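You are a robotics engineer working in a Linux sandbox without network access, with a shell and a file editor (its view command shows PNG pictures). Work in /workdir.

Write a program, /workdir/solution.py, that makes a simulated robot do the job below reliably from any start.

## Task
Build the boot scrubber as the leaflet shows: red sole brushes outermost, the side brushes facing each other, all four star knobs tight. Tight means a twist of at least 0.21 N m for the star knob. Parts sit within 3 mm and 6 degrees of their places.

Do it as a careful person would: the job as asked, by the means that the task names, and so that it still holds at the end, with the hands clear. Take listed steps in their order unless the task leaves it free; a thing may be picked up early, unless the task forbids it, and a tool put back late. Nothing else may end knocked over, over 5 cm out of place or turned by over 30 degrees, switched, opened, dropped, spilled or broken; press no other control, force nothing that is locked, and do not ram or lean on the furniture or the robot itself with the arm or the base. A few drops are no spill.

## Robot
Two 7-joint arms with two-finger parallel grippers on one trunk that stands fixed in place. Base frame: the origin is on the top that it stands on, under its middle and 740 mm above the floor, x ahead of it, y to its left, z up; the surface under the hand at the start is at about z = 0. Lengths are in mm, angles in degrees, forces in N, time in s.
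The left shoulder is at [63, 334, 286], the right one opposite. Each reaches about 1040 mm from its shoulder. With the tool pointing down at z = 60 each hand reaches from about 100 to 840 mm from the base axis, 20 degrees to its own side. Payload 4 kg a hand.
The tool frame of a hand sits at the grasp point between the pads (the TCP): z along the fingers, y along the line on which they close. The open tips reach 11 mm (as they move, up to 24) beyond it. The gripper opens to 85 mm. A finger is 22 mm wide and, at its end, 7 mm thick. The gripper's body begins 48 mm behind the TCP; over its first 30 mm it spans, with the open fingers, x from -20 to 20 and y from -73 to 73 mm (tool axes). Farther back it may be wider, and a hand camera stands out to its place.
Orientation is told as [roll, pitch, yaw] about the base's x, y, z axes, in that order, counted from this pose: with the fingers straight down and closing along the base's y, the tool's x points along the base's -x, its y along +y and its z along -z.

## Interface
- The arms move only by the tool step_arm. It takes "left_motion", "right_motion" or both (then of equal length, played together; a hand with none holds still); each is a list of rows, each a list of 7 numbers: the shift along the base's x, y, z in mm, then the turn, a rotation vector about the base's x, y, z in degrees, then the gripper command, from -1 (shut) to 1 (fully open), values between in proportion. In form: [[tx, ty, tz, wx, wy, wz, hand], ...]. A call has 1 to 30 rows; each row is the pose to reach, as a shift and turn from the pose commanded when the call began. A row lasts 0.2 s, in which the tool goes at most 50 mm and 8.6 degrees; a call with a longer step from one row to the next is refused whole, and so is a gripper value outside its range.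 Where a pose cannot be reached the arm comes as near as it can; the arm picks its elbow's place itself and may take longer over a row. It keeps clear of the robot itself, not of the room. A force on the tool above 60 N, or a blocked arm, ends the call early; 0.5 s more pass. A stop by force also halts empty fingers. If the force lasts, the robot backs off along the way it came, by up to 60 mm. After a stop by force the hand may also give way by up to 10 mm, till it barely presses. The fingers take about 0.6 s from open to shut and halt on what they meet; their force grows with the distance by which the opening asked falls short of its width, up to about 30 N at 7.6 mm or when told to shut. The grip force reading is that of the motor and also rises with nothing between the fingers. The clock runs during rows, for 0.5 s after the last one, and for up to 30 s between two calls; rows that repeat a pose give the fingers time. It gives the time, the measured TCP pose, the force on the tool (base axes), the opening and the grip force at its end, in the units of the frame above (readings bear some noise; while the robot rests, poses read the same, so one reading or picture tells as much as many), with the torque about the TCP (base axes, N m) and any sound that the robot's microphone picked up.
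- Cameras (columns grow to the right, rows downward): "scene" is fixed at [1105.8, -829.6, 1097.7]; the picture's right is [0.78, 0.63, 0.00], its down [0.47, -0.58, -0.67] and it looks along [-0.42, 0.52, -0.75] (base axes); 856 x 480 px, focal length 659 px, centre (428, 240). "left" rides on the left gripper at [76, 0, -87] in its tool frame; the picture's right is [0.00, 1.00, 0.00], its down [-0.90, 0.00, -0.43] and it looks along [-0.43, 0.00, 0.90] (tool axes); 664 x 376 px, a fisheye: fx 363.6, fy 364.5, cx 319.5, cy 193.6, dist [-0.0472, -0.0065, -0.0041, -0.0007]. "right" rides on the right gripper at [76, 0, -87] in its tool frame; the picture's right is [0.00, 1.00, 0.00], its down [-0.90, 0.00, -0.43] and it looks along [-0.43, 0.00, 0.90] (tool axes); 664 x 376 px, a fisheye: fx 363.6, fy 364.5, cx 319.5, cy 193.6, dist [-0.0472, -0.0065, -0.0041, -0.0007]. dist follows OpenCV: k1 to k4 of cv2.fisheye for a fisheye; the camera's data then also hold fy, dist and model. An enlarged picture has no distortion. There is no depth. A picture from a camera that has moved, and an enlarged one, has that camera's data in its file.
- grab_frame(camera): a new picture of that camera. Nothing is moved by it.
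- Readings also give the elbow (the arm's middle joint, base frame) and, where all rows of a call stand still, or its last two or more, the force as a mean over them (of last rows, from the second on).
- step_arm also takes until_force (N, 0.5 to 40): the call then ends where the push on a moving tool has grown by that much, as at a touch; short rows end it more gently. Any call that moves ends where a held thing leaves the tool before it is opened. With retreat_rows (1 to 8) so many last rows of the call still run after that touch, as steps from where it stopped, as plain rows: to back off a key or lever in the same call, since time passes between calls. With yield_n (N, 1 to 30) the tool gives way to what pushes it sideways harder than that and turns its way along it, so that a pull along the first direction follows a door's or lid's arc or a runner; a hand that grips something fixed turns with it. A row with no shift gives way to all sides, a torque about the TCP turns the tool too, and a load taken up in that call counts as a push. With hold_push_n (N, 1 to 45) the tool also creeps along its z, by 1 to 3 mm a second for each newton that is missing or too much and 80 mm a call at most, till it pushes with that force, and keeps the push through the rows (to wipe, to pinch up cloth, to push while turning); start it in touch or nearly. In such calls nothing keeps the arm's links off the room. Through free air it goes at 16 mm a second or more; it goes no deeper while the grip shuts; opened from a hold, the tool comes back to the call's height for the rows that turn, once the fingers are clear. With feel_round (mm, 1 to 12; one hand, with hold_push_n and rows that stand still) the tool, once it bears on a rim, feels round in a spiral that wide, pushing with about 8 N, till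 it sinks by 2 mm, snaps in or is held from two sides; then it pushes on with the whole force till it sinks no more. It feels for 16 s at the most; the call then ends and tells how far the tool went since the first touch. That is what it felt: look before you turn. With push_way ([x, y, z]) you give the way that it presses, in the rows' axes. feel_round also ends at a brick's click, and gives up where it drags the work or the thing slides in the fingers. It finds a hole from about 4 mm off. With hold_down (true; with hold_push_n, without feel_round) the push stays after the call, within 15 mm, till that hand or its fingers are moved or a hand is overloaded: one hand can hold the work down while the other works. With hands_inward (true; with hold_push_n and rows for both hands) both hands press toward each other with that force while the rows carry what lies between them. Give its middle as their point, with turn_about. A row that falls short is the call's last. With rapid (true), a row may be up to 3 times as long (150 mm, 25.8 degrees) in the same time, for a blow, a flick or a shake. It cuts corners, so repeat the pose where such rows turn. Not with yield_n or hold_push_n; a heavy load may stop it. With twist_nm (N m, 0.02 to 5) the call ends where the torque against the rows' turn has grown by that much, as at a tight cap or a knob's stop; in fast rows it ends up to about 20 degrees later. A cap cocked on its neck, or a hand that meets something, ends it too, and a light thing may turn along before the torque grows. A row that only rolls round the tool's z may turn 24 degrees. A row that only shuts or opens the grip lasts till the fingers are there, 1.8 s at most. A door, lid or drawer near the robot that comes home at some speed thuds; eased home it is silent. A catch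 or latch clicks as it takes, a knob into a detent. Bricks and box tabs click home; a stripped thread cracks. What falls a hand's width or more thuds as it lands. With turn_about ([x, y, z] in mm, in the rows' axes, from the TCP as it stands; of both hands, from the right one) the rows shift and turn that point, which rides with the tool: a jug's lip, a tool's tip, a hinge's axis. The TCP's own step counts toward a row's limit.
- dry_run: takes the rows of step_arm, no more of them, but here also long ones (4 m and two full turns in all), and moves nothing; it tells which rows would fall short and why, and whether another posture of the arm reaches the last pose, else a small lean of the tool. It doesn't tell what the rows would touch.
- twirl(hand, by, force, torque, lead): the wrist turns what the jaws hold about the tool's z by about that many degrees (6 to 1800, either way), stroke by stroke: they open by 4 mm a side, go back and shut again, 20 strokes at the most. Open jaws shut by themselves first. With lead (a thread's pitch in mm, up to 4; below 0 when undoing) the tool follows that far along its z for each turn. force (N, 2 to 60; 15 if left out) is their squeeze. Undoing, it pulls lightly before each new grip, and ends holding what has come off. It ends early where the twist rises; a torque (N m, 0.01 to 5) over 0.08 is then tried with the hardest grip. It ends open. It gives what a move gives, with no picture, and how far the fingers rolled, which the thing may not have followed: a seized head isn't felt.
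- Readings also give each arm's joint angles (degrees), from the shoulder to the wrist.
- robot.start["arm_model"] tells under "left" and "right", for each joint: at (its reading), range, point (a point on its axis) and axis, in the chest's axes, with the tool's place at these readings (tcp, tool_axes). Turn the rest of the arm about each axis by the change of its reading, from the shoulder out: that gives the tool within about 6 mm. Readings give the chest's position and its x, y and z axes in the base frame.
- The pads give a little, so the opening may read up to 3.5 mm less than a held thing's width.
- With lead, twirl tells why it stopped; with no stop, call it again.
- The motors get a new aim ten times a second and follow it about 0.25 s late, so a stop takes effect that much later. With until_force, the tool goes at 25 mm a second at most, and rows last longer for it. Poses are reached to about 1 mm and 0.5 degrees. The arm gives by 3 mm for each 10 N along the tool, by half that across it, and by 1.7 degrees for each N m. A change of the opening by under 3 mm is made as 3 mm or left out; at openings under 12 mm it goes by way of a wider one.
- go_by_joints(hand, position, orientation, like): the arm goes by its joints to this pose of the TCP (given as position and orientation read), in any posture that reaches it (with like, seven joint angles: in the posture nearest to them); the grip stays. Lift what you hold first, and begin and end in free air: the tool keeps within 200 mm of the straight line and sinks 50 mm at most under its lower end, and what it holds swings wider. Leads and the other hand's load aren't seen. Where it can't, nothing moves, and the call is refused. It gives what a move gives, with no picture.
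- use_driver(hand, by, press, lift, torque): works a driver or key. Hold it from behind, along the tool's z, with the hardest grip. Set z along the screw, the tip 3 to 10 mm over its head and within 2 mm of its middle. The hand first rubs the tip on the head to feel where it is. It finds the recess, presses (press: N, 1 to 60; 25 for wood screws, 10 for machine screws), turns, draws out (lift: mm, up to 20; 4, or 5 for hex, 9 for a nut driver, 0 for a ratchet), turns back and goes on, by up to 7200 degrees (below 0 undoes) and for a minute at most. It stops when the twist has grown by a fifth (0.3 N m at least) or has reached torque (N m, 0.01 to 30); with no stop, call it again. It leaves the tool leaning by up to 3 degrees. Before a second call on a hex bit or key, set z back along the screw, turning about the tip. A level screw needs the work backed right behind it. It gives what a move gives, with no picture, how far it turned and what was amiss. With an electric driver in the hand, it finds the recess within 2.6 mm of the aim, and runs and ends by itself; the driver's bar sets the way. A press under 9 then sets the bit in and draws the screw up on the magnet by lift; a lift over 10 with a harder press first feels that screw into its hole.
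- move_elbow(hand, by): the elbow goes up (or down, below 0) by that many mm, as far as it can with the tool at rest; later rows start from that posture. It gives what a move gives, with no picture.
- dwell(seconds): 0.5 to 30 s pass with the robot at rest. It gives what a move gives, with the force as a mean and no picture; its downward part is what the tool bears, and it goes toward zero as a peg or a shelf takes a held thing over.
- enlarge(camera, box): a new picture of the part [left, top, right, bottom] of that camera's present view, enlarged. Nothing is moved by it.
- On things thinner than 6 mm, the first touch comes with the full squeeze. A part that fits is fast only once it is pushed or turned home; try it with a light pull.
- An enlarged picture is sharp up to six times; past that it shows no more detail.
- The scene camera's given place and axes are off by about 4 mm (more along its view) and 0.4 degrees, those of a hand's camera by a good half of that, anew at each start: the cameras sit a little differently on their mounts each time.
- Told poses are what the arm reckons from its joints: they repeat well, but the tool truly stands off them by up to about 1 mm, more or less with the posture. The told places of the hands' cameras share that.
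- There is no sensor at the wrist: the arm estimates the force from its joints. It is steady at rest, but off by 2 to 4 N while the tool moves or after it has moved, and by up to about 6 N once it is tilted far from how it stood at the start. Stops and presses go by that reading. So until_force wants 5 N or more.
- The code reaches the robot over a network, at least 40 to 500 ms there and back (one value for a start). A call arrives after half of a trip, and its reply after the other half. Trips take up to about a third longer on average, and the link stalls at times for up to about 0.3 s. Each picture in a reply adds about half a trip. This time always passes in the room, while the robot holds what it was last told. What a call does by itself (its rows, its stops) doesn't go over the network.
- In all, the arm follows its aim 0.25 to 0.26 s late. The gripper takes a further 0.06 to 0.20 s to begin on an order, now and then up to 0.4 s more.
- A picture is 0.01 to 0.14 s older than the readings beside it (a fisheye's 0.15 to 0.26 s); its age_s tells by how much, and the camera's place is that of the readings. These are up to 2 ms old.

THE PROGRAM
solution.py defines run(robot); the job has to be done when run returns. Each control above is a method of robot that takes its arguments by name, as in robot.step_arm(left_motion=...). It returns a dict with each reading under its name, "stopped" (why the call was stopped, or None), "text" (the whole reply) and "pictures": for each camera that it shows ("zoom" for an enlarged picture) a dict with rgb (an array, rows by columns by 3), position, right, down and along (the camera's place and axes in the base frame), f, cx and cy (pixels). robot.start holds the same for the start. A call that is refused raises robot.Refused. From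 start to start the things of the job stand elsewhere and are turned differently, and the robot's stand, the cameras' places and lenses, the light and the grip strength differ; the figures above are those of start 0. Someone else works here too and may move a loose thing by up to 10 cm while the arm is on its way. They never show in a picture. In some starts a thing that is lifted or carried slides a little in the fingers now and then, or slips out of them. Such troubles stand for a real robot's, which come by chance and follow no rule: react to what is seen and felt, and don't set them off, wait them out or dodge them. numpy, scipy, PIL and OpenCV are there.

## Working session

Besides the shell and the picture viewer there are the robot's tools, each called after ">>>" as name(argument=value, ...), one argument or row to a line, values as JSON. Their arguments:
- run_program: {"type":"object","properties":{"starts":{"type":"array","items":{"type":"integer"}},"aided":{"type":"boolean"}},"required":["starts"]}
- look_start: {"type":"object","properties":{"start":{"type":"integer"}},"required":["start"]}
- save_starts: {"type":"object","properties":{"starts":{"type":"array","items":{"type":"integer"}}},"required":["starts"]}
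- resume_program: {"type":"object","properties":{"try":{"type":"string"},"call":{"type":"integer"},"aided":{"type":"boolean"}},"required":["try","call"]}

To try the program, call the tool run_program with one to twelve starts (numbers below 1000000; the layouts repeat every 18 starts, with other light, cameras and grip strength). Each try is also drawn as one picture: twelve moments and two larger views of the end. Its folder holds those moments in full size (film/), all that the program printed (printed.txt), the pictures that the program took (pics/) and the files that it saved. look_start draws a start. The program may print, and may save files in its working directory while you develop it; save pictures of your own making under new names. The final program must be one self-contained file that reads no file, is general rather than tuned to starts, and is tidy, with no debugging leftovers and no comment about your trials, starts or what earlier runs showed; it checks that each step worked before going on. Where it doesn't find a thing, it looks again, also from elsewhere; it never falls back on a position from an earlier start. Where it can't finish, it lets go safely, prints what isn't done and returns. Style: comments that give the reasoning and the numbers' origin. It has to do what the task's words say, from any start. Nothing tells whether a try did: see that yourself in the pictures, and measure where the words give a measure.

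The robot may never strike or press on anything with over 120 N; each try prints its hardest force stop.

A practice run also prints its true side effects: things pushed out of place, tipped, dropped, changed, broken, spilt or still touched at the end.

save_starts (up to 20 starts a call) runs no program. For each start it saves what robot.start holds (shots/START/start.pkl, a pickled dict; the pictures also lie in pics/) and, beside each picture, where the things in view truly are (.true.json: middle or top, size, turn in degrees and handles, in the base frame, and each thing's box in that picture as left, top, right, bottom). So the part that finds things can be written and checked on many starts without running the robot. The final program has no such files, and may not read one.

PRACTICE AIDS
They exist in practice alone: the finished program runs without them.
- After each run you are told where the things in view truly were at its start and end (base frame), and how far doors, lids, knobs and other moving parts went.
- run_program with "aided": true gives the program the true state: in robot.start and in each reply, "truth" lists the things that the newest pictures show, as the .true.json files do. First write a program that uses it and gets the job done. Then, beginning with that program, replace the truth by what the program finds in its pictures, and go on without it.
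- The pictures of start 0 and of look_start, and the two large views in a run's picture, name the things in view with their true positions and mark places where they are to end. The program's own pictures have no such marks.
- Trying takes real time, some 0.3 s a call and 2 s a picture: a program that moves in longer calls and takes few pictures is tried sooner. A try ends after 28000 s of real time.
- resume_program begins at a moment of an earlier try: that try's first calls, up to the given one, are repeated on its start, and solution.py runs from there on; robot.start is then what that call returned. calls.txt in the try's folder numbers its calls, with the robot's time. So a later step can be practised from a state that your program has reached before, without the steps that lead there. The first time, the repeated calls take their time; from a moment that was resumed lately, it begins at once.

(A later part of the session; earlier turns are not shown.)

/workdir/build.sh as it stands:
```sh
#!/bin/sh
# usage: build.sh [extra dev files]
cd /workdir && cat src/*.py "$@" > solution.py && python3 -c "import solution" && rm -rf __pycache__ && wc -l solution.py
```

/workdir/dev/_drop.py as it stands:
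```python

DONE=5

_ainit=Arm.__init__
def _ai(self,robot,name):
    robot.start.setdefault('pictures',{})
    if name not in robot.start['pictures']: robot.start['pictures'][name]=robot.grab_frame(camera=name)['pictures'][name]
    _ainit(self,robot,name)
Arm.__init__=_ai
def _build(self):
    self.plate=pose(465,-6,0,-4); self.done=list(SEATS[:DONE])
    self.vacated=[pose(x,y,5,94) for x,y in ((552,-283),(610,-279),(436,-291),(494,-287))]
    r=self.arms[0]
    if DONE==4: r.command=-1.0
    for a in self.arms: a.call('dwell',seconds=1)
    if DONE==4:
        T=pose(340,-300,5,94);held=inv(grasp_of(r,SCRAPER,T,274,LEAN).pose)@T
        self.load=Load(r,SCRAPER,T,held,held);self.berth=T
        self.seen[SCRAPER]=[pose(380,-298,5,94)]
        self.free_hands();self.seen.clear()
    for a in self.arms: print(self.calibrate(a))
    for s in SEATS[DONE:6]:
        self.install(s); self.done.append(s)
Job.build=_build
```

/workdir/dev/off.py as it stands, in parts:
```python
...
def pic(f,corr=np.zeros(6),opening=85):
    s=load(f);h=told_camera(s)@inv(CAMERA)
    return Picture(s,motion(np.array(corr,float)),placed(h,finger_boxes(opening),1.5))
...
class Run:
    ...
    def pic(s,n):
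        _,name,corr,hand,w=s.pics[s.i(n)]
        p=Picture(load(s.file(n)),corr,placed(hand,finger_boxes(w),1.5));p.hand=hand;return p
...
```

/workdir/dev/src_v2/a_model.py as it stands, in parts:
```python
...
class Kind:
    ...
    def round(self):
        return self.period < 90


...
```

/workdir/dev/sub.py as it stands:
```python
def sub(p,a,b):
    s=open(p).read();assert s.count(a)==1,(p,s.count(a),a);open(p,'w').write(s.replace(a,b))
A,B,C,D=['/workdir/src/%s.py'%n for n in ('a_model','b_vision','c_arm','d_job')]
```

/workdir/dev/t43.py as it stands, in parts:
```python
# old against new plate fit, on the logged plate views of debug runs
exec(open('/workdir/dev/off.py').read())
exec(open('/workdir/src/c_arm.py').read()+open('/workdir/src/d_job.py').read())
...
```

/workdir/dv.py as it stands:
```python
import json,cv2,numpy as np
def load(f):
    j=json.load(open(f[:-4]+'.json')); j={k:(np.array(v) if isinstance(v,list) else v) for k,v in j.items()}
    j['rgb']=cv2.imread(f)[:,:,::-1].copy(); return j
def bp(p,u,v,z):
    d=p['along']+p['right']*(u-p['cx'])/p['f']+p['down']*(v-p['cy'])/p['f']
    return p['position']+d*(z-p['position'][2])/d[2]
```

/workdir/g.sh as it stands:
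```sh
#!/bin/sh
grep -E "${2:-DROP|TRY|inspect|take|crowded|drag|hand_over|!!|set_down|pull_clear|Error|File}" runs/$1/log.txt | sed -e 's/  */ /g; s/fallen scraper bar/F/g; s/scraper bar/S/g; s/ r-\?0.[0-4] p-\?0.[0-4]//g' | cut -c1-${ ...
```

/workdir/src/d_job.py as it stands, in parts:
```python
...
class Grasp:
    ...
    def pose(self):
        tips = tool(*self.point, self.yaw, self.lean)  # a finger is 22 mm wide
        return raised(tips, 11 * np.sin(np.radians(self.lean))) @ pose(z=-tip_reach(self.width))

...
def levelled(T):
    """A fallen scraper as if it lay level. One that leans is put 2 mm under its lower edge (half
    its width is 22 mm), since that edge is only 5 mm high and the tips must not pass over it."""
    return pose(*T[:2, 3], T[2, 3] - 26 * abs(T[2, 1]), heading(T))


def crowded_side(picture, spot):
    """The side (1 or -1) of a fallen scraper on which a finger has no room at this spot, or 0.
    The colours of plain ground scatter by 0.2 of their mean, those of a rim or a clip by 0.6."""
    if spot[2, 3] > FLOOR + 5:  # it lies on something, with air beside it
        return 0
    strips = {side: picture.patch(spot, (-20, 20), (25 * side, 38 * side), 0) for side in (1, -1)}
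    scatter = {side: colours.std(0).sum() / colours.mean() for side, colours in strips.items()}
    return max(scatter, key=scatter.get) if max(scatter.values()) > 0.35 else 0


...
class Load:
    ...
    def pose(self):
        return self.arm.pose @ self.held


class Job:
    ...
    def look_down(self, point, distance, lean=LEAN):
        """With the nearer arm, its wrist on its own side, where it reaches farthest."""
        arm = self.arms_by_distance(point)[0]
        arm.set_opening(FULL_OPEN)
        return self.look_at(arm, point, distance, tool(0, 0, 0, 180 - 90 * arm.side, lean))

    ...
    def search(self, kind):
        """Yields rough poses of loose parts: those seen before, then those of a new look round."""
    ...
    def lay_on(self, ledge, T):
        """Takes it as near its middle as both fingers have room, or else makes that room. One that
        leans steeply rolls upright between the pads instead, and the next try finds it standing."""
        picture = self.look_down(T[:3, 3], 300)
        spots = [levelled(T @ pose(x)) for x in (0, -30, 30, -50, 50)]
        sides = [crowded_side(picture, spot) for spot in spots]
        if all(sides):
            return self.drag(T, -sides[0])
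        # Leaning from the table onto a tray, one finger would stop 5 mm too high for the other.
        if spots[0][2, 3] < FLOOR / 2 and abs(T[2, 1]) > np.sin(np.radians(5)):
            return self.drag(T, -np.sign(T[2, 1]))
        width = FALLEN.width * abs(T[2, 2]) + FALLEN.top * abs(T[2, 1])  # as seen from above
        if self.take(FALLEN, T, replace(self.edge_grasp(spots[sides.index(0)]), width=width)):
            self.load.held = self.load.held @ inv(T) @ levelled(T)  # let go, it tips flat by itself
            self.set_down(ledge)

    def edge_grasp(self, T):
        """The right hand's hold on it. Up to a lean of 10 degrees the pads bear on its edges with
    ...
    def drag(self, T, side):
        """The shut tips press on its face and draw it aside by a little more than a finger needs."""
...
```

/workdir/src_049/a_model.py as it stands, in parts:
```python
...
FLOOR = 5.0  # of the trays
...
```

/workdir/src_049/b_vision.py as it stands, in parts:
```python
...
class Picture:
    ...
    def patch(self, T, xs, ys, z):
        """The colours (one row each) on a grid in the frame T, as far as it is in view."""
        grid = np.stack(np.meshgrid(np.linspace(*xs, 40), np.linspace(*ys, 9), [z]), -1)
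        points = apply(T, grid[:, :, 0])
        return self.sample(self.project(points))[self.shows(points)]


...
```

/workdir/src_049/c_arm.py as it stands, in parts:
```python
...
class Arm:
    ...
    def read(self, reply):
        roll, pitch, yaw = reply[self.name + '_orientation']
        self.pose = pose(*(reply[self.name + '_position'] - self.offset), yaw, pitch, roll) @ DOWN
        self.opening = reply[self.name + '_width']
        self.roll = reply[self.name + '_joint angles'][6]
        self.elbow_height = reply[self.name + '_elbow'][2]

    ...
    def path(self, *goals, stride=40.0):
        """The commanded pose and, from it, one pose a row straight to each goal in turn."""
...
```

View /workdir/pics/a.png

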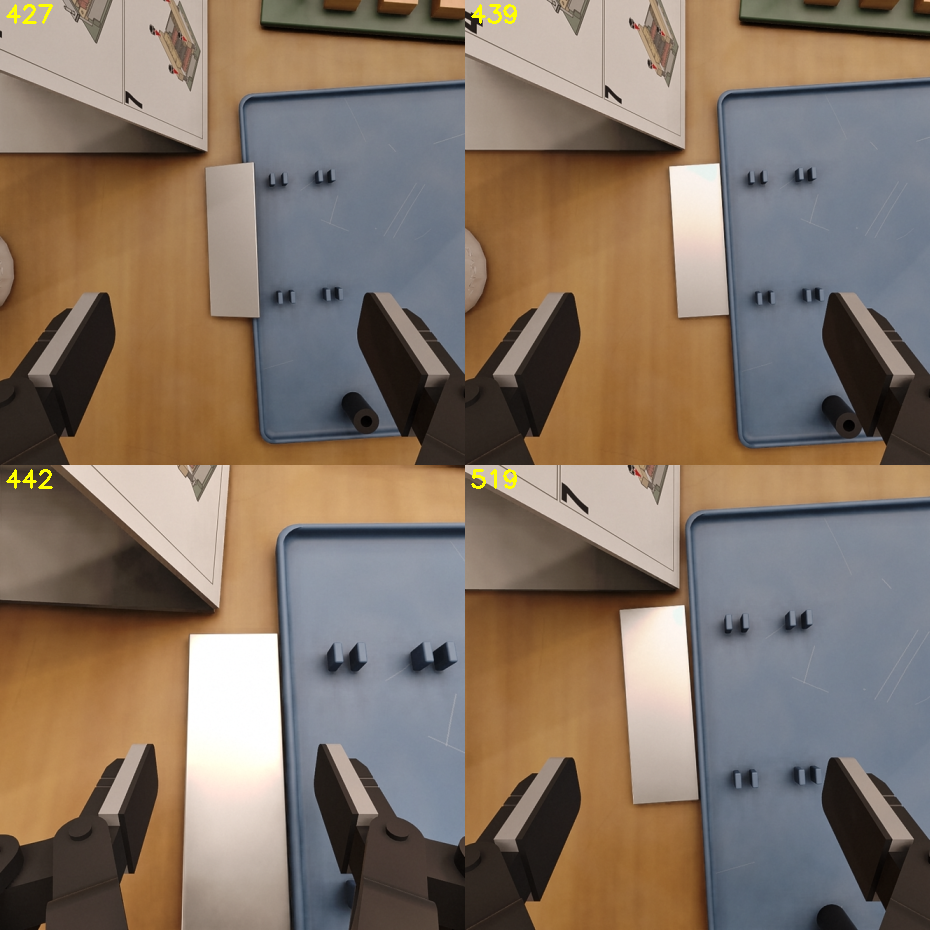

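```bash
cd /workdir; cat dev/off.py; grep -n "def patch" -A16 src/b_vision.py; grep -n "class Picture" -A40 src/b_vision.py | head -70; cat dev/debug.py | head -80
```

```text
import sys,glob,time,json,pickle;sys.path.insert(0,'/workdir')
from dv import load
exec(open('/workdir/src/a_model.py').read()+open('/workdir/src/b_vision.py').read())
np.set_printoptions(precision=2,suppress=True,linewidth=170)
def show(T): return f'({T[0,3]:.1f},{T[1,3]:.1f},{T[2,3]:.1f},y{wrapped(heading(T)):.1f})'
def overlay(p,items,name):
    im=np.ascontiguousarray(p.image.clip(0,255).astype(np.uint8)[:,:,::-1])
    for T,e in items:
        P=apply(T,e[:,:3])
        for uv in p.project(P)[p.shows(P)]: cv2.circle(im,(int(uv[0]*16),int(uv[1]*16)),10,(0,255,0),-1,cv2.LINE_AA,4)
    cv2.imwrite(name,im)
CORR={'3R':[1.69,1.28,2.71,-.05,.18,-.13],'3L':[-1.5,.67,.85,0,-.1,-.11],'0R':[3.01,-1.64,1.09,-.08,-.35,.04],'0L':[.3,0,-.42,-.23,.45,.17],'6R':[-.78,.57,-1.53,.03,.12,-.39],'6L':[-3.13,.53,6.8,0,.17,-.16]}
def pic(f,corr=np.zeros(6),opening=85):
    s=load(f);h=told_camera(s)@inv(CAMERA)
    return Picture(s,motion(np.array(corr,float)),placed(h,finger_boxes(opening),1.5))
import os
class Run:
    def __init__(s,name):
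        s.d=glob.glob(f'/workdir/runs/{name}')[0];s.pics,s.held=pickle.load(open(s.d+'/dbg.pkl','rb'))[:2]
        s.files=sorted(glob.glob(s.d+'/pics/*zoom.png'),key=lambda f:int(os.path.basename(f).split('_')[0]))
        s.files=s.files[len(s.files)-len(s.pics):]
    def i(s,n): return [p[0] for p in s.pics].index(n)
    def file(s,n): return s.files[s.i(n)]
    def pic(s,n):
        _,name,corr,hand,w=s.pics[s.i(n)]
        p=Picture(load(s.file(n)),corr,placed(hand,finger_boxes(w),1.5));p.hand=hand;return p
    def part(s,n):
        h=[h for h in s.held if h[0]==n][0];return {k.name:k for k in (RED,BLACK,SCRAPER,CLAMP,SLEEVE,SIDE,KNOB)}[h[1]],s.pics[s.i(n)][3]@h[2],h[3]
    def show(s,ns,out='/workdir/pics/a.png',cols=3,crop=None,scale=1):
        ims=[]
        for n in ns:
            try:
                k,T,P=s.part(n);overlay(s.pic(n),[(T,k.edges)],'/tmp/o.png');im=cv2.imread('/tmp/o.png')
            except IndexError: im=cv2.imread(s.file(n))
            if crop: im=im[crop[1]:crop[3],crop[0]:crop[2]]
            im=cv2.resize(im,None,fx=scale,fy=scale,interpolation=cv2.INTER_CUBIC if scale>1 else cv2.INTER_AREA);cv2.putText(im,str(n),(5,22),0,.8,(0,255,255),2);ims.append(im)
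        while len(ims)%cols: ims.append(0*ims[0])
        cv2.imwrite(out,np.vstack([np.hstack(ims[j:j+cols]) for j in range(0,len(ims),cols)]))
53:    def patch(self, T, xs, ys, z):
54-        """The colours (one row each) on a grid in the frame T, as far as it is in view."""
55-        grid = np.stack(np.meshgrid(np.linspace(*xs, 40), np.linspace(*ys, 9), [z]), -1)
56-        points = apply(T, grid[:, :, 0])
57-        return self.sample(self.project(points))[self.shows(points)]
58-
59-
60-def edge_hits(picture, T, edges, reach):
61-    """For each model point in view, the best edge within reach (mm) across the outline.
62-
63-    Returns the model's rows, the pixels found, the normals in the picture and the weights.
64-    """
65-    points = apply(T, edges[:, :3])
66-    seen = picture.shows(points)
67-    edges, points = edges[seen], points[seen]
68-    if not len(edges):
69-        return edges, np.zeros((0, 2)), np.zeros((0, 2)), np.zeros(0)
11:class Picture:
12-    """An undistorted picture with its camera's pose and the boxes that block its view."""
13-
14-    def __init__(self, shot, correction=np.eye(4), blocks=()):
15-        self.told = told_camera(shot)
16-        self.camera = self.told @ correction
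17-        self.f, self.centre = shot['f'], np.array([shot['cx'], shot['cy']]) - 0.5
18-        self.image = cv2.GaussianBlur(shot['rgb'].astype(np.float32), (0, 0), 0.7)
19-        self.blocks = list(blocks)
20-
21-    def behind(self, blocks):
22-        """The same picture with more that blocks the view."""
23-        other = copy(self)
24-        other.blocks = self.blocks + blocks
25-        return other
26-
27-    def project(self, points, camera=None):
28-        q = apply(inv(self.camera if camera is None else camera), points)
29-        return q[..., :2] / np.maximum(q[..., 2:], 1.0) * self.f + self.centre
30-
31-    def on_level(self, pixels, z):
32-        """Where the rays through these pixels meet the height z."""
33-        flat = (np.asarray(pixels, float) - self.centre) / self.f
34-        rays = np.c_[flat, np.ones(len(flat))] @ self.camera[:3, :3].T
35-        return self.camera[:3, 3] + rays * (z - self.camera[2, 3]) / np.minimum(rays[:, 2:], -0.2)
36-
37-    def sample(self, pixels):
38-        pixels = pixels.astype(np.float32)
39-        return cv2.remap(self.image, pixels[..., 0], pixels[..., 1], cv2.INTER_LINEAR,
40-                         borderMode=cv2.BORDER_REPLICATE)
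41-
42-    def shows(self, points):
43-        pixels = self.project(points)
44-        seen = np.all((pixels > 4) & (pixels < np.array(self.image.shape[1::-1]) - 5), axis=-1)
45-        for T, low, high in self.blocks:
46-            eye = apply(inv(T), self.camera[:3, 3])
47-            way = apply(inv(T), points) - eye + 1e-9
48-            a, b = (low - eye) / way, (high - eye) / way
49-            enter, leave = np.minimum(a, b).max(-1), np.maximum(a, b).min(-1)
50-            seen &= ~((enter < leave) & (enter < 1) & (leave > 0))
51-        return seen


# ======== development only ========
import time as _time, traceback as _tb, pickle as _pk, inspect as _in_
np.set_printoptions(precision=2, suppress=True, linewidth=200)
_N = [0]; _CLOCK = [0]; _PICS = []; _HELD = []; _J = []; _STATES = {}; _ALL = []
def _log(*a):
    with open('log.txt', 'a') as f: print(*a, file=f)
def _s(v):
    if isinstance(v, np.ndarray) and v.shape == (4, 4):
        e = Rotation.from_matrix(v[:3, :3] if v[2, 2] > 0 else v[:3, :3] @ DOWN[:3, :3]).as_euler('xyz', degrees=True)
        return '<%.1f %.1f %.1f r%.1f p%.1f y%.1f>' % (*v[:3, 3], *e)
    if isinstance(v, (Arm, Kind)): return v.name
    if isinstance(v, Seat): return f'{v.kind.name}#{SEATS.index(v)}'
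    if isinstance(v, Grasp): return f'G({v.arm.name[0]} {v.point.round(1)} y{v.yaw:.0f} l{v.lean:.0f} w{v.width:.0f}/{v.opening:.0f})'
    if isinstance(v, Picture): return 'pic%s' % getattr(v, 'n', '')
    if isinstance(v, (list, tuple)): return '[' + ' '.join(_s(x) for x in v) + ']'
    if isinstance(v, float): return '%.2f' % v
    if isinstance(v, np.ndarray) and v.size > 12: return '..'
    if callable(v): return '-'
    return str(v)
class _Robot:
    def __init__(s, r): s._r = r; s.start = r.start; s.Refused = r.Refused
    def __getattr__(s, name):
        f = getattr(s._r, name)
        def g(**k):
            try: r = f(**k)
            except s.Refused as e: _log('      REFUSED', name, e); raise
            _N[0] += 1
            if 'clock' in r: _CLOCK[0] = r['clock']
            return r
        return g
_call = Arm.call
def _c(self, control, aim=None, **k):
    r = _call(self, control, aim, **k)
    g = lambda n: r[self.name + '_' + n]
    extra = [l for l in r['text'].split('\n') if l and not l.startswith(('left_', 'right_', 'chest', 'clock', 'left joints', 'right joints'))]
    err = ''
    if aim is not None: d = steps_of(inv(aim) @ self.pose); err = 'err %s' % (aim[:3, :3] @ d[:3]).round(1)
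    _log('     ', _N[0], control[:5], self.name[0], 't', r['clock'], _s(self.pose), err, 'F', g('ft_force'), g('torque'), 'w', g('width'), 'q7', int(g('joint angles')[6]), 'el', g('elbow'), 'sl %d' % self.slope(self.pose),
         {a: b for a, b in k.items() if 'motion' not in a and a != 'hand'} or '', extra or '')
    return r
Arm.call = _c
_look = Arm.look
def _l(self):
    p = _look(self); p.n = _N[0]; _PICS.append((p.n, self.name, self.correction, self.pose, self.opening)); _LAST[:] = [p]; return p
_LAST = []
Arm.look = _l
_BF = []
_bf = best_fit
def best_fit(*a):
    _BF[:] = _bf(*a); return tuple(_BF)
_watch = Job.watch
def _w(self, *a, **k):
    load = self.load
    try: return _watch(self, *a, **k)
    except Trouble as e: _log('  !! watch', e); raise
    finally:
        p = _LAST[0]; T = load.pose
        _log('   HELD', load.kind.name, _s(p), 'slide', steps_of(inv(load.first) @ load.held).round(1), 'on plate', _s(inv(self.plate) @ T), 'q', np.round(agreement(p, T, load.kind.edges), 2), 'w', load.arm.opening)
        _HELD.append((p.n, load.kind.name, load.held, self.plate))
Job.watch = _w
def _state(j):
    return dict(plate=j.plate, corr=[a.correction for a in j.arms], offset=[a.offset.copy() for a in j.arms], command=[a.command for a in j.arms],
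                seen={k.name: v[:] for k, v in j.seen.items()}, done=len(j.done), vacated=j.vacated[:])
def _wrap(name):
    f = getattr(Job, name)
    def w(self, *a, **k):
        if name == 'install': _STATES[_N[0]] = _state(self)
        if name in ('fetch', 'mount', 'calibrate', 'install', 'set_down', 'pull_clear'): _log('>>', name, _s(a), 'call', _N[0])
        try: r = f(self, *a, **k)
        except Trouble as e:
            if not hasattr(e, 'told'): e.told = 1; _log('  !!', name, e)
            raise
        if name == 'fit_plate': a = a[:1]
        if name == 'sinks': a = (a[1], steps_of(a[2])[[0, 1, 5]])
        if name not in ('fetch', 'mount', 'install', 'free_hands', 'set_down', 'pull_clear') and not (name == 'loose' and not r):
            _log('  ', name, _s(a), '->', _s(r), 'pic%s' % _LAST[0].n if _LAST else '', 'plate ' + _s(self.plate) if 'plate' in name and self.plate is not None and name != 'fit_plate' else '', 'corr %s' % steps_of(a[0].correction) if name == 'calibrate' else '', '', _s([steps_of(inv(self.plate @ a[0].pose) @ _BF[0]), _BF[1]]) if name in ('sits', 'see_knob') else '')
        return r
    setattr(Job, name, w)
```

```bash
cd /workdir; cat > /tmp/cs.py <<'E'
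exec(open('/workdir/dev/off.py').read())
import re
# every lay_on in all logs: scatter on both sides for two strip widths
for log in sorted(glob.glob('/workdir/runs/*/log.txt')):
    d=os.path.dirname(log); name=os.path.basename(d)
    if int(name[:3])<30: continue
    L=[l for l in open(log) if l.lstrip().startswith('edge_grasp')]
    if not L: continue
    try: R=Run(name)
    except Exception as e: print(name,'no',e); continue
    done=set()
    for l in L:
        m=re.search(r'\[<(\S+) (\S+) (\S+) r(\S+) p(\S+) y(\S+)>\].*pic(\d+)',l)
        x,y,z,r,p,yw,n=map(float,m.groups()); n=int(n)
        if n in done or z>10: continue
        done.add(n)
        P=R.pic(n); T=pose(x,y,z-26*abs(np.sin(np.radians(r))),yw)
        out=[]
        for lo,hi in ((25,38),(23.5,36)):
            s=[P.patch(T,(-20,20),(lo*sd,hi*sd),0) for sd in (1,-1)]
            out.append([round(float(c.std(0).sum()/c.mean()),2) if len(c) else -1 for c in s])
        ch=[c.mean(0)/c.mean() for c in s]
        print(name,n,(x,y,z,r),out,'hue diff',round(float(np.abs(ch[0]-ch[1]).max()),2))
E
python3 /tmp/cs.py 2>&1 | tail -60
```

```text
030_start115 122 (294.2, -299.7, -0.0, 0.0) [[0.19, 0.91], [0.33, 0.94]] hue diff 0.32
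030_start115 131 (300.5, -299.3, -2.4, -2.1) [[0.18, 0.34], [0.29, 0.42]] hue diff 0.49
030_start115 210 (277.2, -295.3, -0.0, -0.0) [[0.18, 0.31], [0.31, 0.49]] hue diff 0.51
030_start115 218 (278.5, -295.2, -2.1, -2.2) [[0.22, 0.38], [0.32, 0.4]] hue diff 0.5
030_start115 300 (255.1, -289.1, -2.1, -2.3) [[0.19, 0.45], [0.23, 0.45]] hue diff 0.52
030_start115 308 (255.3, -288.7, -2.0, -2.5) [[0.21, 0.47], [0.29, 0.46]] hue diff 0.49
030_start115 392 (232.7, -285.5, -2.7, -3.8) [[0.21, 0.39], [0.55, 0.49]] hue diff 0.5
030_start115 401 (232.9, -285.0, -2.4, -3.9) [[0.23, 0.43], [0.58, 0.48]] hue diff 0.5
031_start115 80 (293.9, -300.4, -0.0, -0.0) [[0.16, 0.82], [0.28, 0.84]] hue diff 0.32
031_start115 89 (276.8, -300.2, -0.0, -0.0) [[0.18, 0.11], [0.3, 0.18]] hue diff 0.04
031_start115 186 (435.9, -100.0, 0.4, -1.4) [[0.4, 1.13], [0.59, 1.1]] hue diff 0.06
036_start102 280 (504.3, -312.3, 5.0, -0.0) [[0.19, 0.16], [0.29, 0.2]] hue diff 0.01
036_start102 295 (504.3, -311.9, 5.0, -0.0) [[0.18, 0.17], [0.29, 0.2]] hue diff 0.01
036_start102 310 (504.6, -311.8, 5.0, -0.0) [[0.21, 0.15], [0.3, 0.19]] hue diff 0.01
036_start102 325 (504.3, -312.3, 5.0, -0.0) [[0.15, 0.18], [0.25, 0.22]] hue diff 0.02
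036_start102 340 (504.5, -312.1, 5.0, -0.0) [[0.18, 0.16], [0.29, 0.2]] hue diff 0.01
036_start102 354 (504.5, -311.8, 5.0, -0.0) [[0.18, 0.17], [0.29, 0.2]] hue diff 0.01
037_start102 314 (503.3, -311.4, 5.0, -0.0) [[0.18, 0.18], [0.28, 0.22]] hue diff 0.02
037_start102 326 (503.3, -311.5, 5.0, -0.0) [[0.16, 0.18], [0.25, 0.22]] hue diff 0.02
040_start115 123 (293.9, -300.1, -0.0, -0.0) [[0.17, 0.82], [0.29, 0.85]] hue diff 0.32
040_start115 134 (276.9, -300.4, -0.0, -0.0) [[0.18, 0.12], [0.3, 0.18]] hue diff 0.03
044_start136 121 (367.7, -283.3, 4.5, 0.0) [[0.23, 0.17], [0.38, 0.21]] hue diff 0.02
046_start102 312 (359.2, -287.6, 3.6, 0.0) [[0.22, 0.16], [0.36, 0.2]] hue diff 0.02
047_start102 280 (518.5, -219.1, 8.1, 0.0) [[0.26, 0.25], [0.38, 0.33]] hue diff 0.01
047_start102 347 (528.3, -211.0, 8.6, 0.0) [[0.3, 0.19], [0.42, 0.24]] hue diff 0.01
047_start102 475 (515.0, -221.9, 5.0, 0.0) [[0.09, 0.23], [0.13, 0.42]] hue diff 0.01
047_start102 741 (514.4, -160.8, 7.1, -19.1) [[0.69, 0.34], [0.9, 0.5]] hue diff 0.23
047_start102 768 (514.4, -190.3, 4.7, 0.0) [[0.13, 0.27], [0.15, 0.48]] hue diff 0.4
048_start102 280 (515.1, -219.4, 7.7, 0.0) [[0.28, 0.24], [0.39, 0.3]] hue diff 0.01
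048_start102 406 (514.4, -160.2, 7.1, 18.6) [[0.45, 0.64], [0.61, 0.77]] hue diff 0.23
048_start102 434 (516.0, -192.2, 4.8, 0.0) [[0.13, 0.31], [0.14, 0.52]] hue diff 0.39
048_start102 561 (359.0, -286.4, 3.6, 0.0) [[0.14, 0.19], [0.25, 0.23]] hue diff 0.02
051_start150 113 (299.7, -303.6, 6.9, -17.5) [[0.18, 0.18], [0.29, 0.23]] hue diff 0.44
051_start150 125 (289.1, -304.2, -0.0, 0.0) [[0.15, 0.25], [0.26, 0.52]] hue diff 0.46
051_start150 204 (264.0, -303.1, -0.0, -0.0) [[0.14, 0.61], [0.23, 0.87]] hue diff 0.45
051_start150 216 (247.3, -303.8, -0.0, 0.0) [[0.24, 0.23], [0.36, 0.14]] hue diff 0.03
```

```bash
cd /workdir; cat > /tmp/e.py <<'E'
exec(open('/workdir/dev/sub.py').read())
sub(D,'''    The colours of plain ground scatter by 0.2 of their mean, those of a rim or a clip by 0.6."""
''','''    The colours of plain ground scatter by 0.2 of their mean, those of a rim or a clip by 0.6.
    A rim that touches it is too near to be sampled, but the tray behind it has another hue."""
''')
sub(D,'''    return max(scatter, key=scatter.get) if max(scatter.values()) > 0.35 else 0
''','''    hues = [colours.mean(0) / colours.mean() for colours in strips.values()]
    beside_tray = spot[2, 3] < FLOOR / 2 and np.ptp(hues, axis=0).max() > 0.2  # shade changes it by 0.05
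    return max(scatter, key=scatter.get) if beside_tray or max(scatter.values()) > 0.35 else 0
''')
sub(D,'''        picture = self.look_down(T[:3, 3], 300)
        spots = [levelled(T @ pose(x)) for x in (0, -30, 30, -50, 50)]
        sides = [crowded_side(picture, spot) for spot in spots]
        if all(sides):
            return self.drag(T, -sides[0])
        # Leaning from the table onto a tray, one finger would stop 5 mm too high for the other.
        if spots[0][2, 3] < FLOOR / 2 and abs(T[2, 1]) > np.sin(np.radians(5)):
            return self.drag(T, -np.sign(T[2, 1]))
''','''        spots = [levelled(T @ pose(x)) for x in (0, -30, 30, -50, 50)]
        # Leaning from the table onto a tray, one finger would stop 5 mm too high for the other.
        if spots[0][2, 3] < FLOOR / 2 and abs(T[2, 1]) > np.sin(np.radians(5)):
            return self.drag(T, -np.sign(T[2, 1]))
        picture = self.look_down(T[:3, 3], 300)
        sides = [crowded_side(picture, spot) for spot in spots]
        if all(sides):
            return self.drag(T, -sides[0])
''')
E
python3 /tmp/e.py; (echo; echo DONE=5; cat dev/x_150.py) > dev/_drop.py; ./build.sh dev/debug.py dev/_drop.py; cat dev/x_150.py; ./g.sh 048_start102 "inspect|take|lay_on|drag|!!" 40 170
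```

```text
1597 solution.py

_ainit=Arm.__init__
def _ai(self,robot,name):
    robot.start.setdefault('pictures',{})
    if name not in robot.start['pictures']: robot.start['pictures'][name]=robot.grab_frame(camera=name)['pictures'][name]
    _ainit(self,robot,name)
Arm.__init__=_ai
def _build(self):
    self.plate=pose(465,-6,0,-4); self.done=list(SEATS[:DONE])
    self.vacated=[pose(x,y,5,94) for x,y in ((552,-283),(610,-279),(436,-291),(494,-287))]
    r=self.arms[0]
    if DONE==4: r.command=-1.0
    for a in self.arms: a.call('dwell',seconds=1)
    if DONE==4:
        T=pose(340,-300,5,94);held=inv(grasp_of(r,SCRAPER,T,274,LEAN).pose)@T
        self.load=Load(r,SCRAPER,T,held,held);self.berth=T
        self.seen[SCRAPER]=[pose(380,-298,5,94)]
        self.free_hands();self.seen.clear()
    for a in self.arms: print(self.calibrate(a))
    for s in SEATS[DONE:6]:
        self.install(s); self.done.append(s)
Job.build=_build
 inspect [S <369.8 -297.9 4.3 y90.6>] -> <369.7 -298.0 5.0 y90.6> pic206 
 take [S <369.7 -298.0 5.0 y90.6> G(r [ 369.7 -293. 23. ] y271 l26 w5/19)] -> True pic212 
 inspect [F <517.1 -190.5 10.4 r0.8 p-4.3 y87.8>] -> <516.3 -189.4 9.6 r0.7 p-3.1 y87.7> pic277 
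 take [F <516.3 -189.4 9.6 r0.7 p-3.1 y87.7> G(r [ 515.1 -219.4 8.7] y268 l10 w44/58)] -> True pic286 
 lay_on [<524.2 -17.0 46.6 y90.0> <516.3 -189.4 9.6 r0.7 p-3.1 y87.7>] -> None pic286 
 inspect [F <524.2 -17.0 46.6 y90.0>] -> <524.5 -18.2 47.5 y90.0> pic295 
 take [F <524.5 -18.2 47.5 y90.0> G(l [524.5 -63.2 48. ] y90 l0 w44/58)] -> True pic305 
 inspect [S <599.8 -292.1 5.0 y90.7>] -> <599.5 -293.1 5.0 y90.5> pic330 
 take [S <599.5 -293.1 5.0 y90.5> G(r [ 599.5 -288.1 23. ] y271 l26 w5/19)] -> True pic336 
 inspect [F <514.7 -161.2 7.3 r17.7 p0.6 y179.4>] -> <514.4 -160.2 7.1 r18.6 p0.4 y179.6> pic403 
 drag [<514.4 -160.2 7.1 r18.6 p0.4 y179.6> 1] -> None pic406 
 lay_on [<524.5 -17.1 46.7 y90.0> <514.4 -160.2 7.1 r18.6 p0.4 y179.6>] -> None pic406 
 inspect [F <514.3 -177.3 7.1 r18.6 p0.4 y179.6>] -> <513.3 -176.3 11.1 r13.2 p-0.6 y2.6> pic417 
 drag [<513.3 -176.3 11.1 r13.2 p-0.6 y2.6> -1] -> None pic420 
 lay_on [<524.5 -17.1 46.7 y90.0> <513.3 -176.3 11.1 r13.2 p-0.6 y2.6>] -> None pic420 
 inspect [F <514.2 -193.8 11.1 r13.2 p-0.6 y2.6>] -> <516.0 -192.2 8.9 r9.1 p0.2 y0.4> pic431 
 take [F <516.0 -192.2 8.9 r9.1 p0.2 y0.4> G(r [ 516. -192.2 6.3] y180 l10 w44/58)] -> True pic441 
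 lay_on [<524.5 -17.1 46.7 y90.0> <516.0 -192.2 8.9 r9.1 p0.2 y0.4>] -> None pic441 
 inspect [F <524.5 -17.1 46.7 y90.0>] -> <525.5 -16.9 47.4 r-0.8 p-0.4 y90.2> pic451 
 take [F <525.5 -16.9 47.4 r-0.8 p-0.4 y90.2> G(l [525.7 -61.9 48. ] y90 l0 w44/58)] -> True pic462 
 inspect [S <599.8 -292.1 5.0 y90.7>] -> <599.6 -292.3 5.0 y90.4> pic487 
 take [S <599.6 -292.3 5.0 y90.4> G(r [ 599.6 -287.3 23. ] y270 l26 w5/19)] -> True pic493 
 inspect [F <362.8 -286.6 19.4 r-22.1 p0.8 y91.0>] -> <359.0 -286.4 15.3 r-26.6 p-0.1 y90.7> pic558 
 !! take the fingers shut to 5 mm, not on the F
 inspect [S <360.3 -285.4 4.8 y90.8>] -> <359.4 -285.4 5.0 y90.7> pic577 
 take [S <359.4 -285.4 5.0 y90.7> G(r [ 359.4 -280.4 23. ] y271 l26 w5/19)] -> True pic583 
```

```bash
cd /workdir; cat > /tmp/e.py <<'E'
exec(open('/workdir/dev/sub.py').read())
sub(D,'''        spots = [levelled(T @ pose(x)) for x in (0, -30, 30, -50, 50)]
        # Leaning from the table onto a tray, one finger would stop 5 mm too high for the other.
        if spots[0][2, 3] < FLOOR / 2 and abs(T[2, 1]) > np.sin(np.radians(5)):
            return self.drag(T, -np.sign(T[2, 1]))
        picture = self.look_down(T[:3, 3], 300)
        sides = [crowded_side(picture, spot) for spot in spots]
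        if all(sides):
            return self.drag(T, -sides[0])
''','''        picture = self.look_down(T[:3, 3], 300)
        spots = [T @ pose(x) for x in (0, -30, 30, -50, 50)]
        sides = [crowded_side(picture, spot) for spot in spots]
        if all(sides):
            return self.drag(T, -sides[0])
        # Leaning from the table onto a tray, one finger would stop 5 mm too high for the other.
        if levelled(T)[2, 3] < FLOOR / 2 and abs(T[2, 1]) > np.sin(np.radians(5)):
            return self.drag(T, -np.sign(T[2, 1]))
''')
sub(D,'''replace(self.edge_grasp(spots[sides.index(0)]), width=width)):''','''replace(self.edge_grasp(levelled(spots[sides.index(0)])), width=width)):''')
sub(D,'''def crowded_side(picture, spot):''','''def crowded_side(picture, T):''')
sub(D,'''    if spot[2, 3] > FLOOR + 5:  # it lies on something, with air beside it
''','''    spot = levelled(T)
    if spot[2, 3] > FLOOR + 5:  # it lies on something, with air beside it
''')
sub(D,'''    beside_tray = spot[2, 3] < FLOOR / 2''','''    beside_tray = T[2, 3] < FLOOR / 2''')
E
python3 /tmp/e.py; ./build.sh dev/debug.py dev/_drop.py; diff src_049/d_job.py src/d_job.py; awk 'length>110' src/*.py
```

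```text
1598 solution.py
77c77
< def crowded_side(picture, spot):
---
> def crowded_side(picture, T):
79c79,81
<     The colours of plain ground scatter by 0.2 of their mean, those of a rim or a clip by 0.6."""
---
>     The colours of plain ground scatter by 0.2 of their mean, those of a rim or a clip by 0.6.
>     A rim that touches it is too near to be sampled, but the tray behind it has another hue."""
>     spot = levelled(T)
84c86,88
<     return max(scatter, key=scatter.get) if max(scatter.values()) > 0.35 else 0
---
>     hues = [colours.mean(0) / colours.mean() for colours in strips.values()]
>     beside_tray = T[2, 3] < FLOOR / 2 and np.ptp(hues, axis=0).max() > 0.2  # shade changes it by 0.05
>     return max(scatter, key=scatter.get) if beside_tray or max(scatter.values()) > 0.35 else 0
321a326,327
>         if kind is SCRAPER and self.vacated:  # let go on top of its clips, it would fall over
>             return [self.free_floor()]
323,325c329
<             if self.berth is not None:
<                 return [self.berth]
<             return [self.free_floor()] if kind is SCRAPER and self.vacated else []
---
>             return [] if self.berth is None else [self.berth]
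490c494
<         spots = [levelled(T @ pose(x)) for x in (0, -30, 30, -50, 50)]
---
>         spots = [T @ pose(x) for x in (0, -30, 30, -50, 50)]
493a498,500
>         # Leaning from the table onto a tray, one finger would stop 5 mm too high for the other.
>         if levelled(T)[2, 3] < FLOOR / 2 and abs(T[2, 1]) > np.sin(np.radians(5)):
>             return self.drag(T, -np.sign(T[2, 1]))
495c502
<         if self.take(FALLEN, T, replace(self.edge_grasp(spots[sides.index(0)]), width=width)):
---
>         if self.take(FALLEN, T, replace(self.edge_grasp(levelled(spots[sides.index(0)])), width=width)):
```

>>> resume_program(
  try="049_start150",
  call=264,
)

```text
start 150: the program ran to its end; ended at 839 s after 218 calls; force stops 0; side effects: none; picture: runs/052_start150/film.png
truly, at the start (base frame, mm): scrubber plate middle [465.0, -6.0, 53.0], turned 86.0 degrees; red sole brush middle [552.0, -283.0, 24.0], turned 94.0 degrees; black sole brush middle [610.0, -279.0, 24.0], turned 94.0 degrees; black sole brush middle [436.0, -291.0, 24.0], turned 94.0 degrees; red sole brush middle [494.0, -287.0, 24.0], turned 94.0 degrees; scraper bar middle [380.0, -298.0, 27.0], turned 94.0 degrees; clamp bar middle [614.0, 263.0, 17.0], turned 88.0 degrees; side brush middle [484.0, 267.0, 23.0], turned 88.0 degrees; scraper bar middle [340.0, -300.0, 27.0], turned 94.0 degrees; clamp bar middle [560.0, 265.0, 17.0], turned 88.0 degrees; side brush middle [384.0, 271.0, 23.0], turned 88.0 degrees; spacer sleeve middle [612.0, -430.0, 20.0], turned 94.0 degrees; spacer sleeve middle [543.0, -434.0, 20.0], turned 94.0 degrees; spacer sleeve middle [473.0, -439.0, 20.0], turned 94.0 degrees; spacer sleeve middle [403.0, -444.0, 20.0],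 turned 94.0 degrees; star knob middle [608.0, 422.0, 14.0], turned 88.0 degrees
truly, at the end (base frame, mm): scrubber plate middle [465.0, -6.0, 53.0], turned 86.0 degrees; red sole brush middle [397.0, -1.0, 28.0], turned 86.0 degrees; black sole brush middle [443.0, -4.0, 28.0], turned 86.0 degrees; black sole brush middle [489.0, -8.0, 28.0], turned 86.0 degrees; red sole brush middle [535.0, -11.0, 28.0], turned 86.0 degrees; scraper bar middle [588.0, -15.0, 31.0], turned 86.0 degrees; clamp bar middle [614.0, 263.0, 17.0], turned 88.0 degrees; side brush middle [484.0, 267.0, 23.0], turned 88.0 degrees; scraper bar middle [343.0, 4.0, 31.0], turned -94.0 degrees; clamp bar middle [560.0, 265.0, 17.0], turned 88.0 degrees; side brush middle [384.0, 271.0, 23.0], turned 88.0 degrees; spacer sleeve middle [613.0, -430.0, 20.0], turned 94.0 degrees; spacer sleeve middle [543.0, -434.0, 20.0], turned 94.0 degrees; spacer sleeve middle [473.0, -439.0, 20.0], turned 94.0 degrees; spacer sleeve middle [403.0, -444.0, 20.0], turned 94.0 degrees; star knob middle [608.0, 422.0, 14.0], turned 88.0 degrees
True
True
The boot scrubber is built.
done 6 calls 218 clock 839.2 real 340 cpu 47
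```

```bash
cd /workdir; ./build.sh; awk 'length>110' solution.py; grep -nE "debug|truth|open\(|pickle|_log|TODO" solution.py; python3 -m pyflakes solution.py 2>&1 | head; python3 -c "import ast;ast.parse(open('solution.py').read())"; cp solution.py keep/solution_053.py; rm -rf src_053; cp -r src src_053; md5sum solution.py; cat src/a_model.py
```

```text
1480 solution.py
python3.13: No module named pyflakes
ef607ff480893688469af18436835fe1  solution.py
"""Builds the boot scrubber in the order of its leaflet.

Steps: four sole brushes on the pins (red outermost), two scrapers in their slots, then on the
studs two clamp bars, four sleeves, two side brushes (bristles inward) and four star knobs.

Every part goes through the same round: find it, measure it from close by, take it, measure how
it lies in the fingers, measure the plate, lower it by feel, let go, and look whether it sits.
The fits leave about 1.5 mm, so each hand camera is first calibrated on the plate. After a step
that didn't work, the hands are freed, all is looked at afresh, and the step is done again.

Units: mm, degrees, N. A pose is a 4 x 4 matrix. A part's own frame has its origin in the middle
of its underside, x along its length and z up.
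"""
import re
from collections import defaultdict
from copy import copy
from dataclasses import dataclass, replace
from functools import lru_cache
from itertools import chain, cycle, islice, product

import cv2
import numpy as np
from scipy.spatial.transform import Rotation


class Trouble(Exception):
    """A step didn't work; the message says what was seen or felt."""


# ---------------------------------------------------------------------------------- poses

def pose(x=0.0, y=0.0, z=0.0, yaw=0.0, pitch=0.0, roll=0.0):
    T = np.eye(4)
    T[:3, :3] = Rotation.from_euler('xyz', [roll, pitch, yaw], degrees=True).as_matrix()
    T[:3, 3] = x, y, z
    return T


def motion(step):
    """The pose for a shift (3 numbers) and a rotation vector (3 numbers)."""
    T = np.eye(4)
    T[:3, :3] = Rotation.from_rotvec(step[3:6], degrees=True).as_matrix()
    T[:3, 3] = step[:3]
    return T


def steps_of(T):
    """The inverse of motion()."""
    return np.r_[T[:3, 3], Rotation.from_matrix(T[:3, :3]).as_rotvec(degrees=True)]


def inv(T):
    return np.linalg.inv(T)


def apply(T, points):
    return np.asarray(points, float) @ T[:3, :3].T + T[:3, 3]


def raised(T, dz):
    return pose(z=dz) @ T


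def heading(T):
    """The turn about the vertical, read from the y axis, which a lean leaves level."""
    return np.degrees(np.arctan2(-T[0, 1], T[1, 1])) % 360


def wrapped(angle, period=360):
    return (angle + period / 2) % period - period / 2


def slant(T):
    return np.degrees(np.arccos(min(1.0, abs(T[2, 2]))))


def apart(A, B):
    """The distance between two poses, seen from above."""
    return np.linalg.norm((A - B)[:2, 3])


def box(x, y, z):
    """Its low and its high corner, from a range for each axis; a single number means +-."""
    return np.array([(-r, r) if np.isscalar(r) else sorted(r) for r in (x, y, z)], float).T


def placed(T, boxes, margin=0.0):
    return [(T, low - margin, high + margin) for low, high in boxes]


def points_in(boxes):
    """Points at most 7 mm apart, so that no stud (8 mm) passes between them."""
    grids = [np.meshgrid(*[np.linspace(a, b, 2 + int((b - a) / 7)) for a, b in corners.T])
             for corners in boxes]
    return np.vstack([np.stack(grid, -1).reshape(-1, 3) for grid in grids])


def room(points, obstacles):
    """The least gap between points and placed boxes. All is approached from above, so the
    space under a box counts as filled."""
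    gaps = [np.inf]
    for T, low, high in obstacles:
        local = apply(inv(T), points)
        gaps.append(np.maximum((local - high).max(1), (low - local)[:, :2].max(1)).min())
    return min(gaps)


# ---------------------------------------------------------------------------------- the robot

DOWN = np.diag([-1.0, 1.0, -1.0, 1.0])  # the tool's axes at orientation [0, 0, 0]
LEAN = 25.5  # a hand camera looks this far off the tool's z; leant so, it looks straight down
CAMERA = pose(75.65, 0, -86.9, pitch=-LEAN) @ pose(yaw=90)  # in the tool, as pictures tell it
UPPER_ARM, FOREARM, WRIST = 421.0, 314.0, (0, 0, -309.5)  # from the arm model; WRIST in the tool
FULL_OPEN = 85.0
CARRY = 162.0


def tool(x, y, z, yaw, lean=0.0):
    """A tool pose. At yaw 180 the camera is on the far side; a lean lifts the camera."""
    return pose(x, y, z, yaw, lean) @ DOWN


def tip_reach(opening):
    """How far the tips pass the TCP: they swing on 57 mm links, from 11 mm (open) to 24 mm."""
    return np.sqrt(57.0 ** 2 - ((opening - 12.4) / 2) ** 2) - 33.0


def finger_boxes(opening):
    """The palm and, on each side, the pad, its backing and the links, as the other hand's
    camera shows them."""
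    tip, half = tip_reach(opening), opening / 2
    steps = ((11, 0, 7, 0), (8, 0, 14, 7), (18, -2, 14, 40), (13, 0, 33, 48))
    return [box(20, 40, (-80, -48)), box(20, 73, (-80, -68))] + [
        box(x, (side * (half + inner), side * (half + outer)), (-70, tip - back))
        for side in (-1, 1) for x, inner, outer, back in steps]


@lru_cache
def hand_points(opening):
    """The fingers, and behind them the gripper's body with the camera."""
    return points_in(finger_boxes(opening) + [box((-45, 100), 73, (-80, -78))])


# ---------------------------------------------------------------------------------- the parts
# An edge model has one row for each point: place (3), outward normal (3), sign, weight. Sign 1
# means brighter inside the outline, -1 darker, 0 either. All sizes were measured in enlarged
# pictures of the parts.

FLOOR = 5.0  # of the trays


def circle(x, y, z, radius, sign, weight=1.0, count=20):
    a = np.arange(count) * 2 * np.pi / count
    return np.array([[x + radius * c, y + radius * s, z, c, s, 0, sign, weight]
                     for c, s in zip(np.cos(a), np.sin(a))])


def line(start, end, z, sign, weight=1.0, spacing=4.0):
    """Points along an edge that has the outside on its right."""
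    start, way = np.array(start, float), np.subtract(end, start)
    length = np.linalg.norm(way)
    count = max(2, round(length / spacing))
    return np.array([[*(start + way * (k + 0.5) / count), z, way[1] / length, -way[0] / length, 0,
                      sign, weight] for k in range(count)])


def rectangle(length, width, z, sign, weight=1.0, spacing=4.0, end_spacing=2.0):
    a, b = length / 2, width / 2
    return np.vstack([line((-a, -b), (a, -b), z, sign, weight, spacing),
                      line((a, b), (-a, b), z, sign, weight, spacing),
                      line((a, 1 - b), (a, b - 1), z, sign, weight, end_spacing),
                      line((-a, b - 1), (-a, 1 - b), z, sign, weight, end_spacing)])


def star(tip, notch, z, sign):
    """The outline of the knob's seven lobes."""
    corners = [(r * np.cos(k * np.pi / 7), r * np.sin(k * np.pi / 7))
               for k, r in enumerate([tip, notch] * 7 + [tip])]
    return np.vstack([line(a, b, z, sign, spacing=2.0) for a, b in zip(corners, corners[1:])])


def bar(length, width, z, hole_x, hole_radius):
    return np.vstack([rectangle(length, width, z, 1),
                      circle(-hole_x, 0, z, hole_radius, -1), circle(hole_x, 0, z, hole_radius, -1)])


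@dataclass(eq=False)
class Kind:
    name: str
    edges: np.ndarray
    boxes: list          # its body, then its bristles
    period: float        # it looks the same after this turn; 0 if at any turn
    tips: float          # how far over its underside the finger tips end
    offset: float = 0.0  # the pads take it this far toward the camera's end, to show that end
    rest: float = FLOOR  # height of its underside where it waits
    leans: tuple = (LEAN, 33.0, 15.0, 40.0)  # the others serve where the first is out of reach
    quality: float = 0.7  # this share of its outline must lie on edges

    def __post_init__(self):
        self.low, self.high = np.min(self.boxes, (0, 1)), np.max(self.boxes, (0, 1))
        self.width = self.high[1] - self.low[1]
        self.top = float(np.median(self.edges[:, 2]))  # height of the face whose edges are measured
        self.round = self.period < 90


RED = Kind('red sole brush', bar(209.7, 27.7, 14, 93, 3.8),
           [box(105, 14, (0, 14)), box(78, 11, (14, 38))], 180, tips=2.5, offset=14)
BLACK = replace(RED, name='black sole brush')
SCRAPER = Kind('scraper bar', rectangle(128.6, 4.2, 44, 1, end_spacing=0.4),
               [box(65, 2.5, (0, 44))], 180, tips=18, offset=5)
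FALLEN = Kind('fallen scraper bar', rectangle(128.6, 43, 5, 0), [box(65, 22, (0, 5))], 180,
              tips=1, rest=0, quality=0.8)
CLAMP = Kind('clamp bar', bar(225.4, 23.4, 8, 100, 5.1), [box(113, 12, (0, 8))], 180,
             tips=-4, offset=16, rest=13)
SLEEVE = Kind('spacer sleeve', np.vstack([circle(0, 0, 30, 9.9, 0, count=36), circle(0, 0, 30, 4.5, -1)]),
              [box(10, 10, (0, 30))], 0, tips=9, offset=3)
SIDE = Kind('side brush', bar(225.7, 29.7, 36, 100, 4.9),
            [box(113, 15, (0, 36)), box(85, (15, 49), (3, 33))], 360, tips=9, offset=22)
KNOB = Kind('star knob', star(14.9, 12.7, 18, 0), [box(16, 16, (0, 18))], 360 / 7, tips=4,
            leans=(0.0,), quality=0.55)

# The plate's frame lies on the table, with x along the rows of pins.
PLATE_TOP, PIN_TOP, SLOT_TOP, STUD_TOP, BRISTLE_TOP = 9.0, 19.0, 30.0, 105.0, 47.0
STUDS = [(x, y) for y in (93, -93) for x in (100, -100)]
PINS = [(x, y) for x in (69, 23, -23, -69) for y in (-93, 93)]
PIN_EDGES = np.vstack([circle(x, y, PIN_TOP, 2.2, 1, count=12) for x, y in PINS])
STUD_EDGES = np.vstack([circle(x, y, STUD_TOP, 3.05, 1) for x, y in STUDS])
# Before a side brush's wood a stud's top may be dull or bright, but its chamfer is always darker.
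STUB_EDGES = np.vstack([np.vstack([circle(x, y, STUD_TOP, 3.05, 0), circle(x, y, STUD_TOP - 0.8, 3.9, -1)])
                        for x, y in STUDS])
STUD_BOXES = [box((x - 4, x + 4), (y - 4, y + 4), (0, STUD_TOP)) for x, y in STUDS]
PLATE = Kind('plate', rectangle(270, 240, 7.7, -1, spacing=10, end_spacing=10),
             [box(135, 120, (0, PLATE_TOP))] + STUD_BOXES
             + [box((x - 3, x + 3), (y - 3, y + 3), (0, PIN_TOP)) for x, y in PINS]
             + [box((116 * i, 130 * i), (54 * j, 70 * j), (0, SLOT_TOP)) for i in (-1, 1) for j in (-1, 1)],
             180, tips=0)


@dataclass(eq=False)
class Seat:
    kind: Kind
    pose: np.ndarray     # in the plate's frame
    entry: float         # height of the underside at which it meets its pins, slots or studs
    release: float = 0.0  # the fingers let go this far over the seat


# The leaflet's steps. Each height is the one before plus that part's thickness. The fingers must
# stay over the sole bristles, so clamp bars and sleeves slide the last bit down their studs.
SEATS = (
    [Seat(kind, pose(x, 0, 9, 90), PIN_TOP)
     for kind, x in ((RED, 69), (BLACK, 23), (BLACK, -23), (RED, -69))]
    + [Seat(SCRAPER, pose(x, 0, 9, 90), SLOT_TOP) for x in (123, -123)]
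    + [Seat(CLAMP, pose(0, y, 23), STUD_TOP, BRISTLE_TOP + 2 - CLAMP.tips - 23) for y in (-93, 93)]
    + [Seat(SLEEVE, pose(x, y, 31), STUD_TOP, BRISTLE_TOP + 2 - SLEEVE.tips - 31) for x, y in STUDS]
    + [Seat(SIDE, pose(0, y, 61, yaw), STUD_TOP) for y, yaw in ((-93, 0), (93, 180))]
    + [Seat(KNOB, pose(x, y, 97), STUD_TOP) for x, y in STUDS])
```

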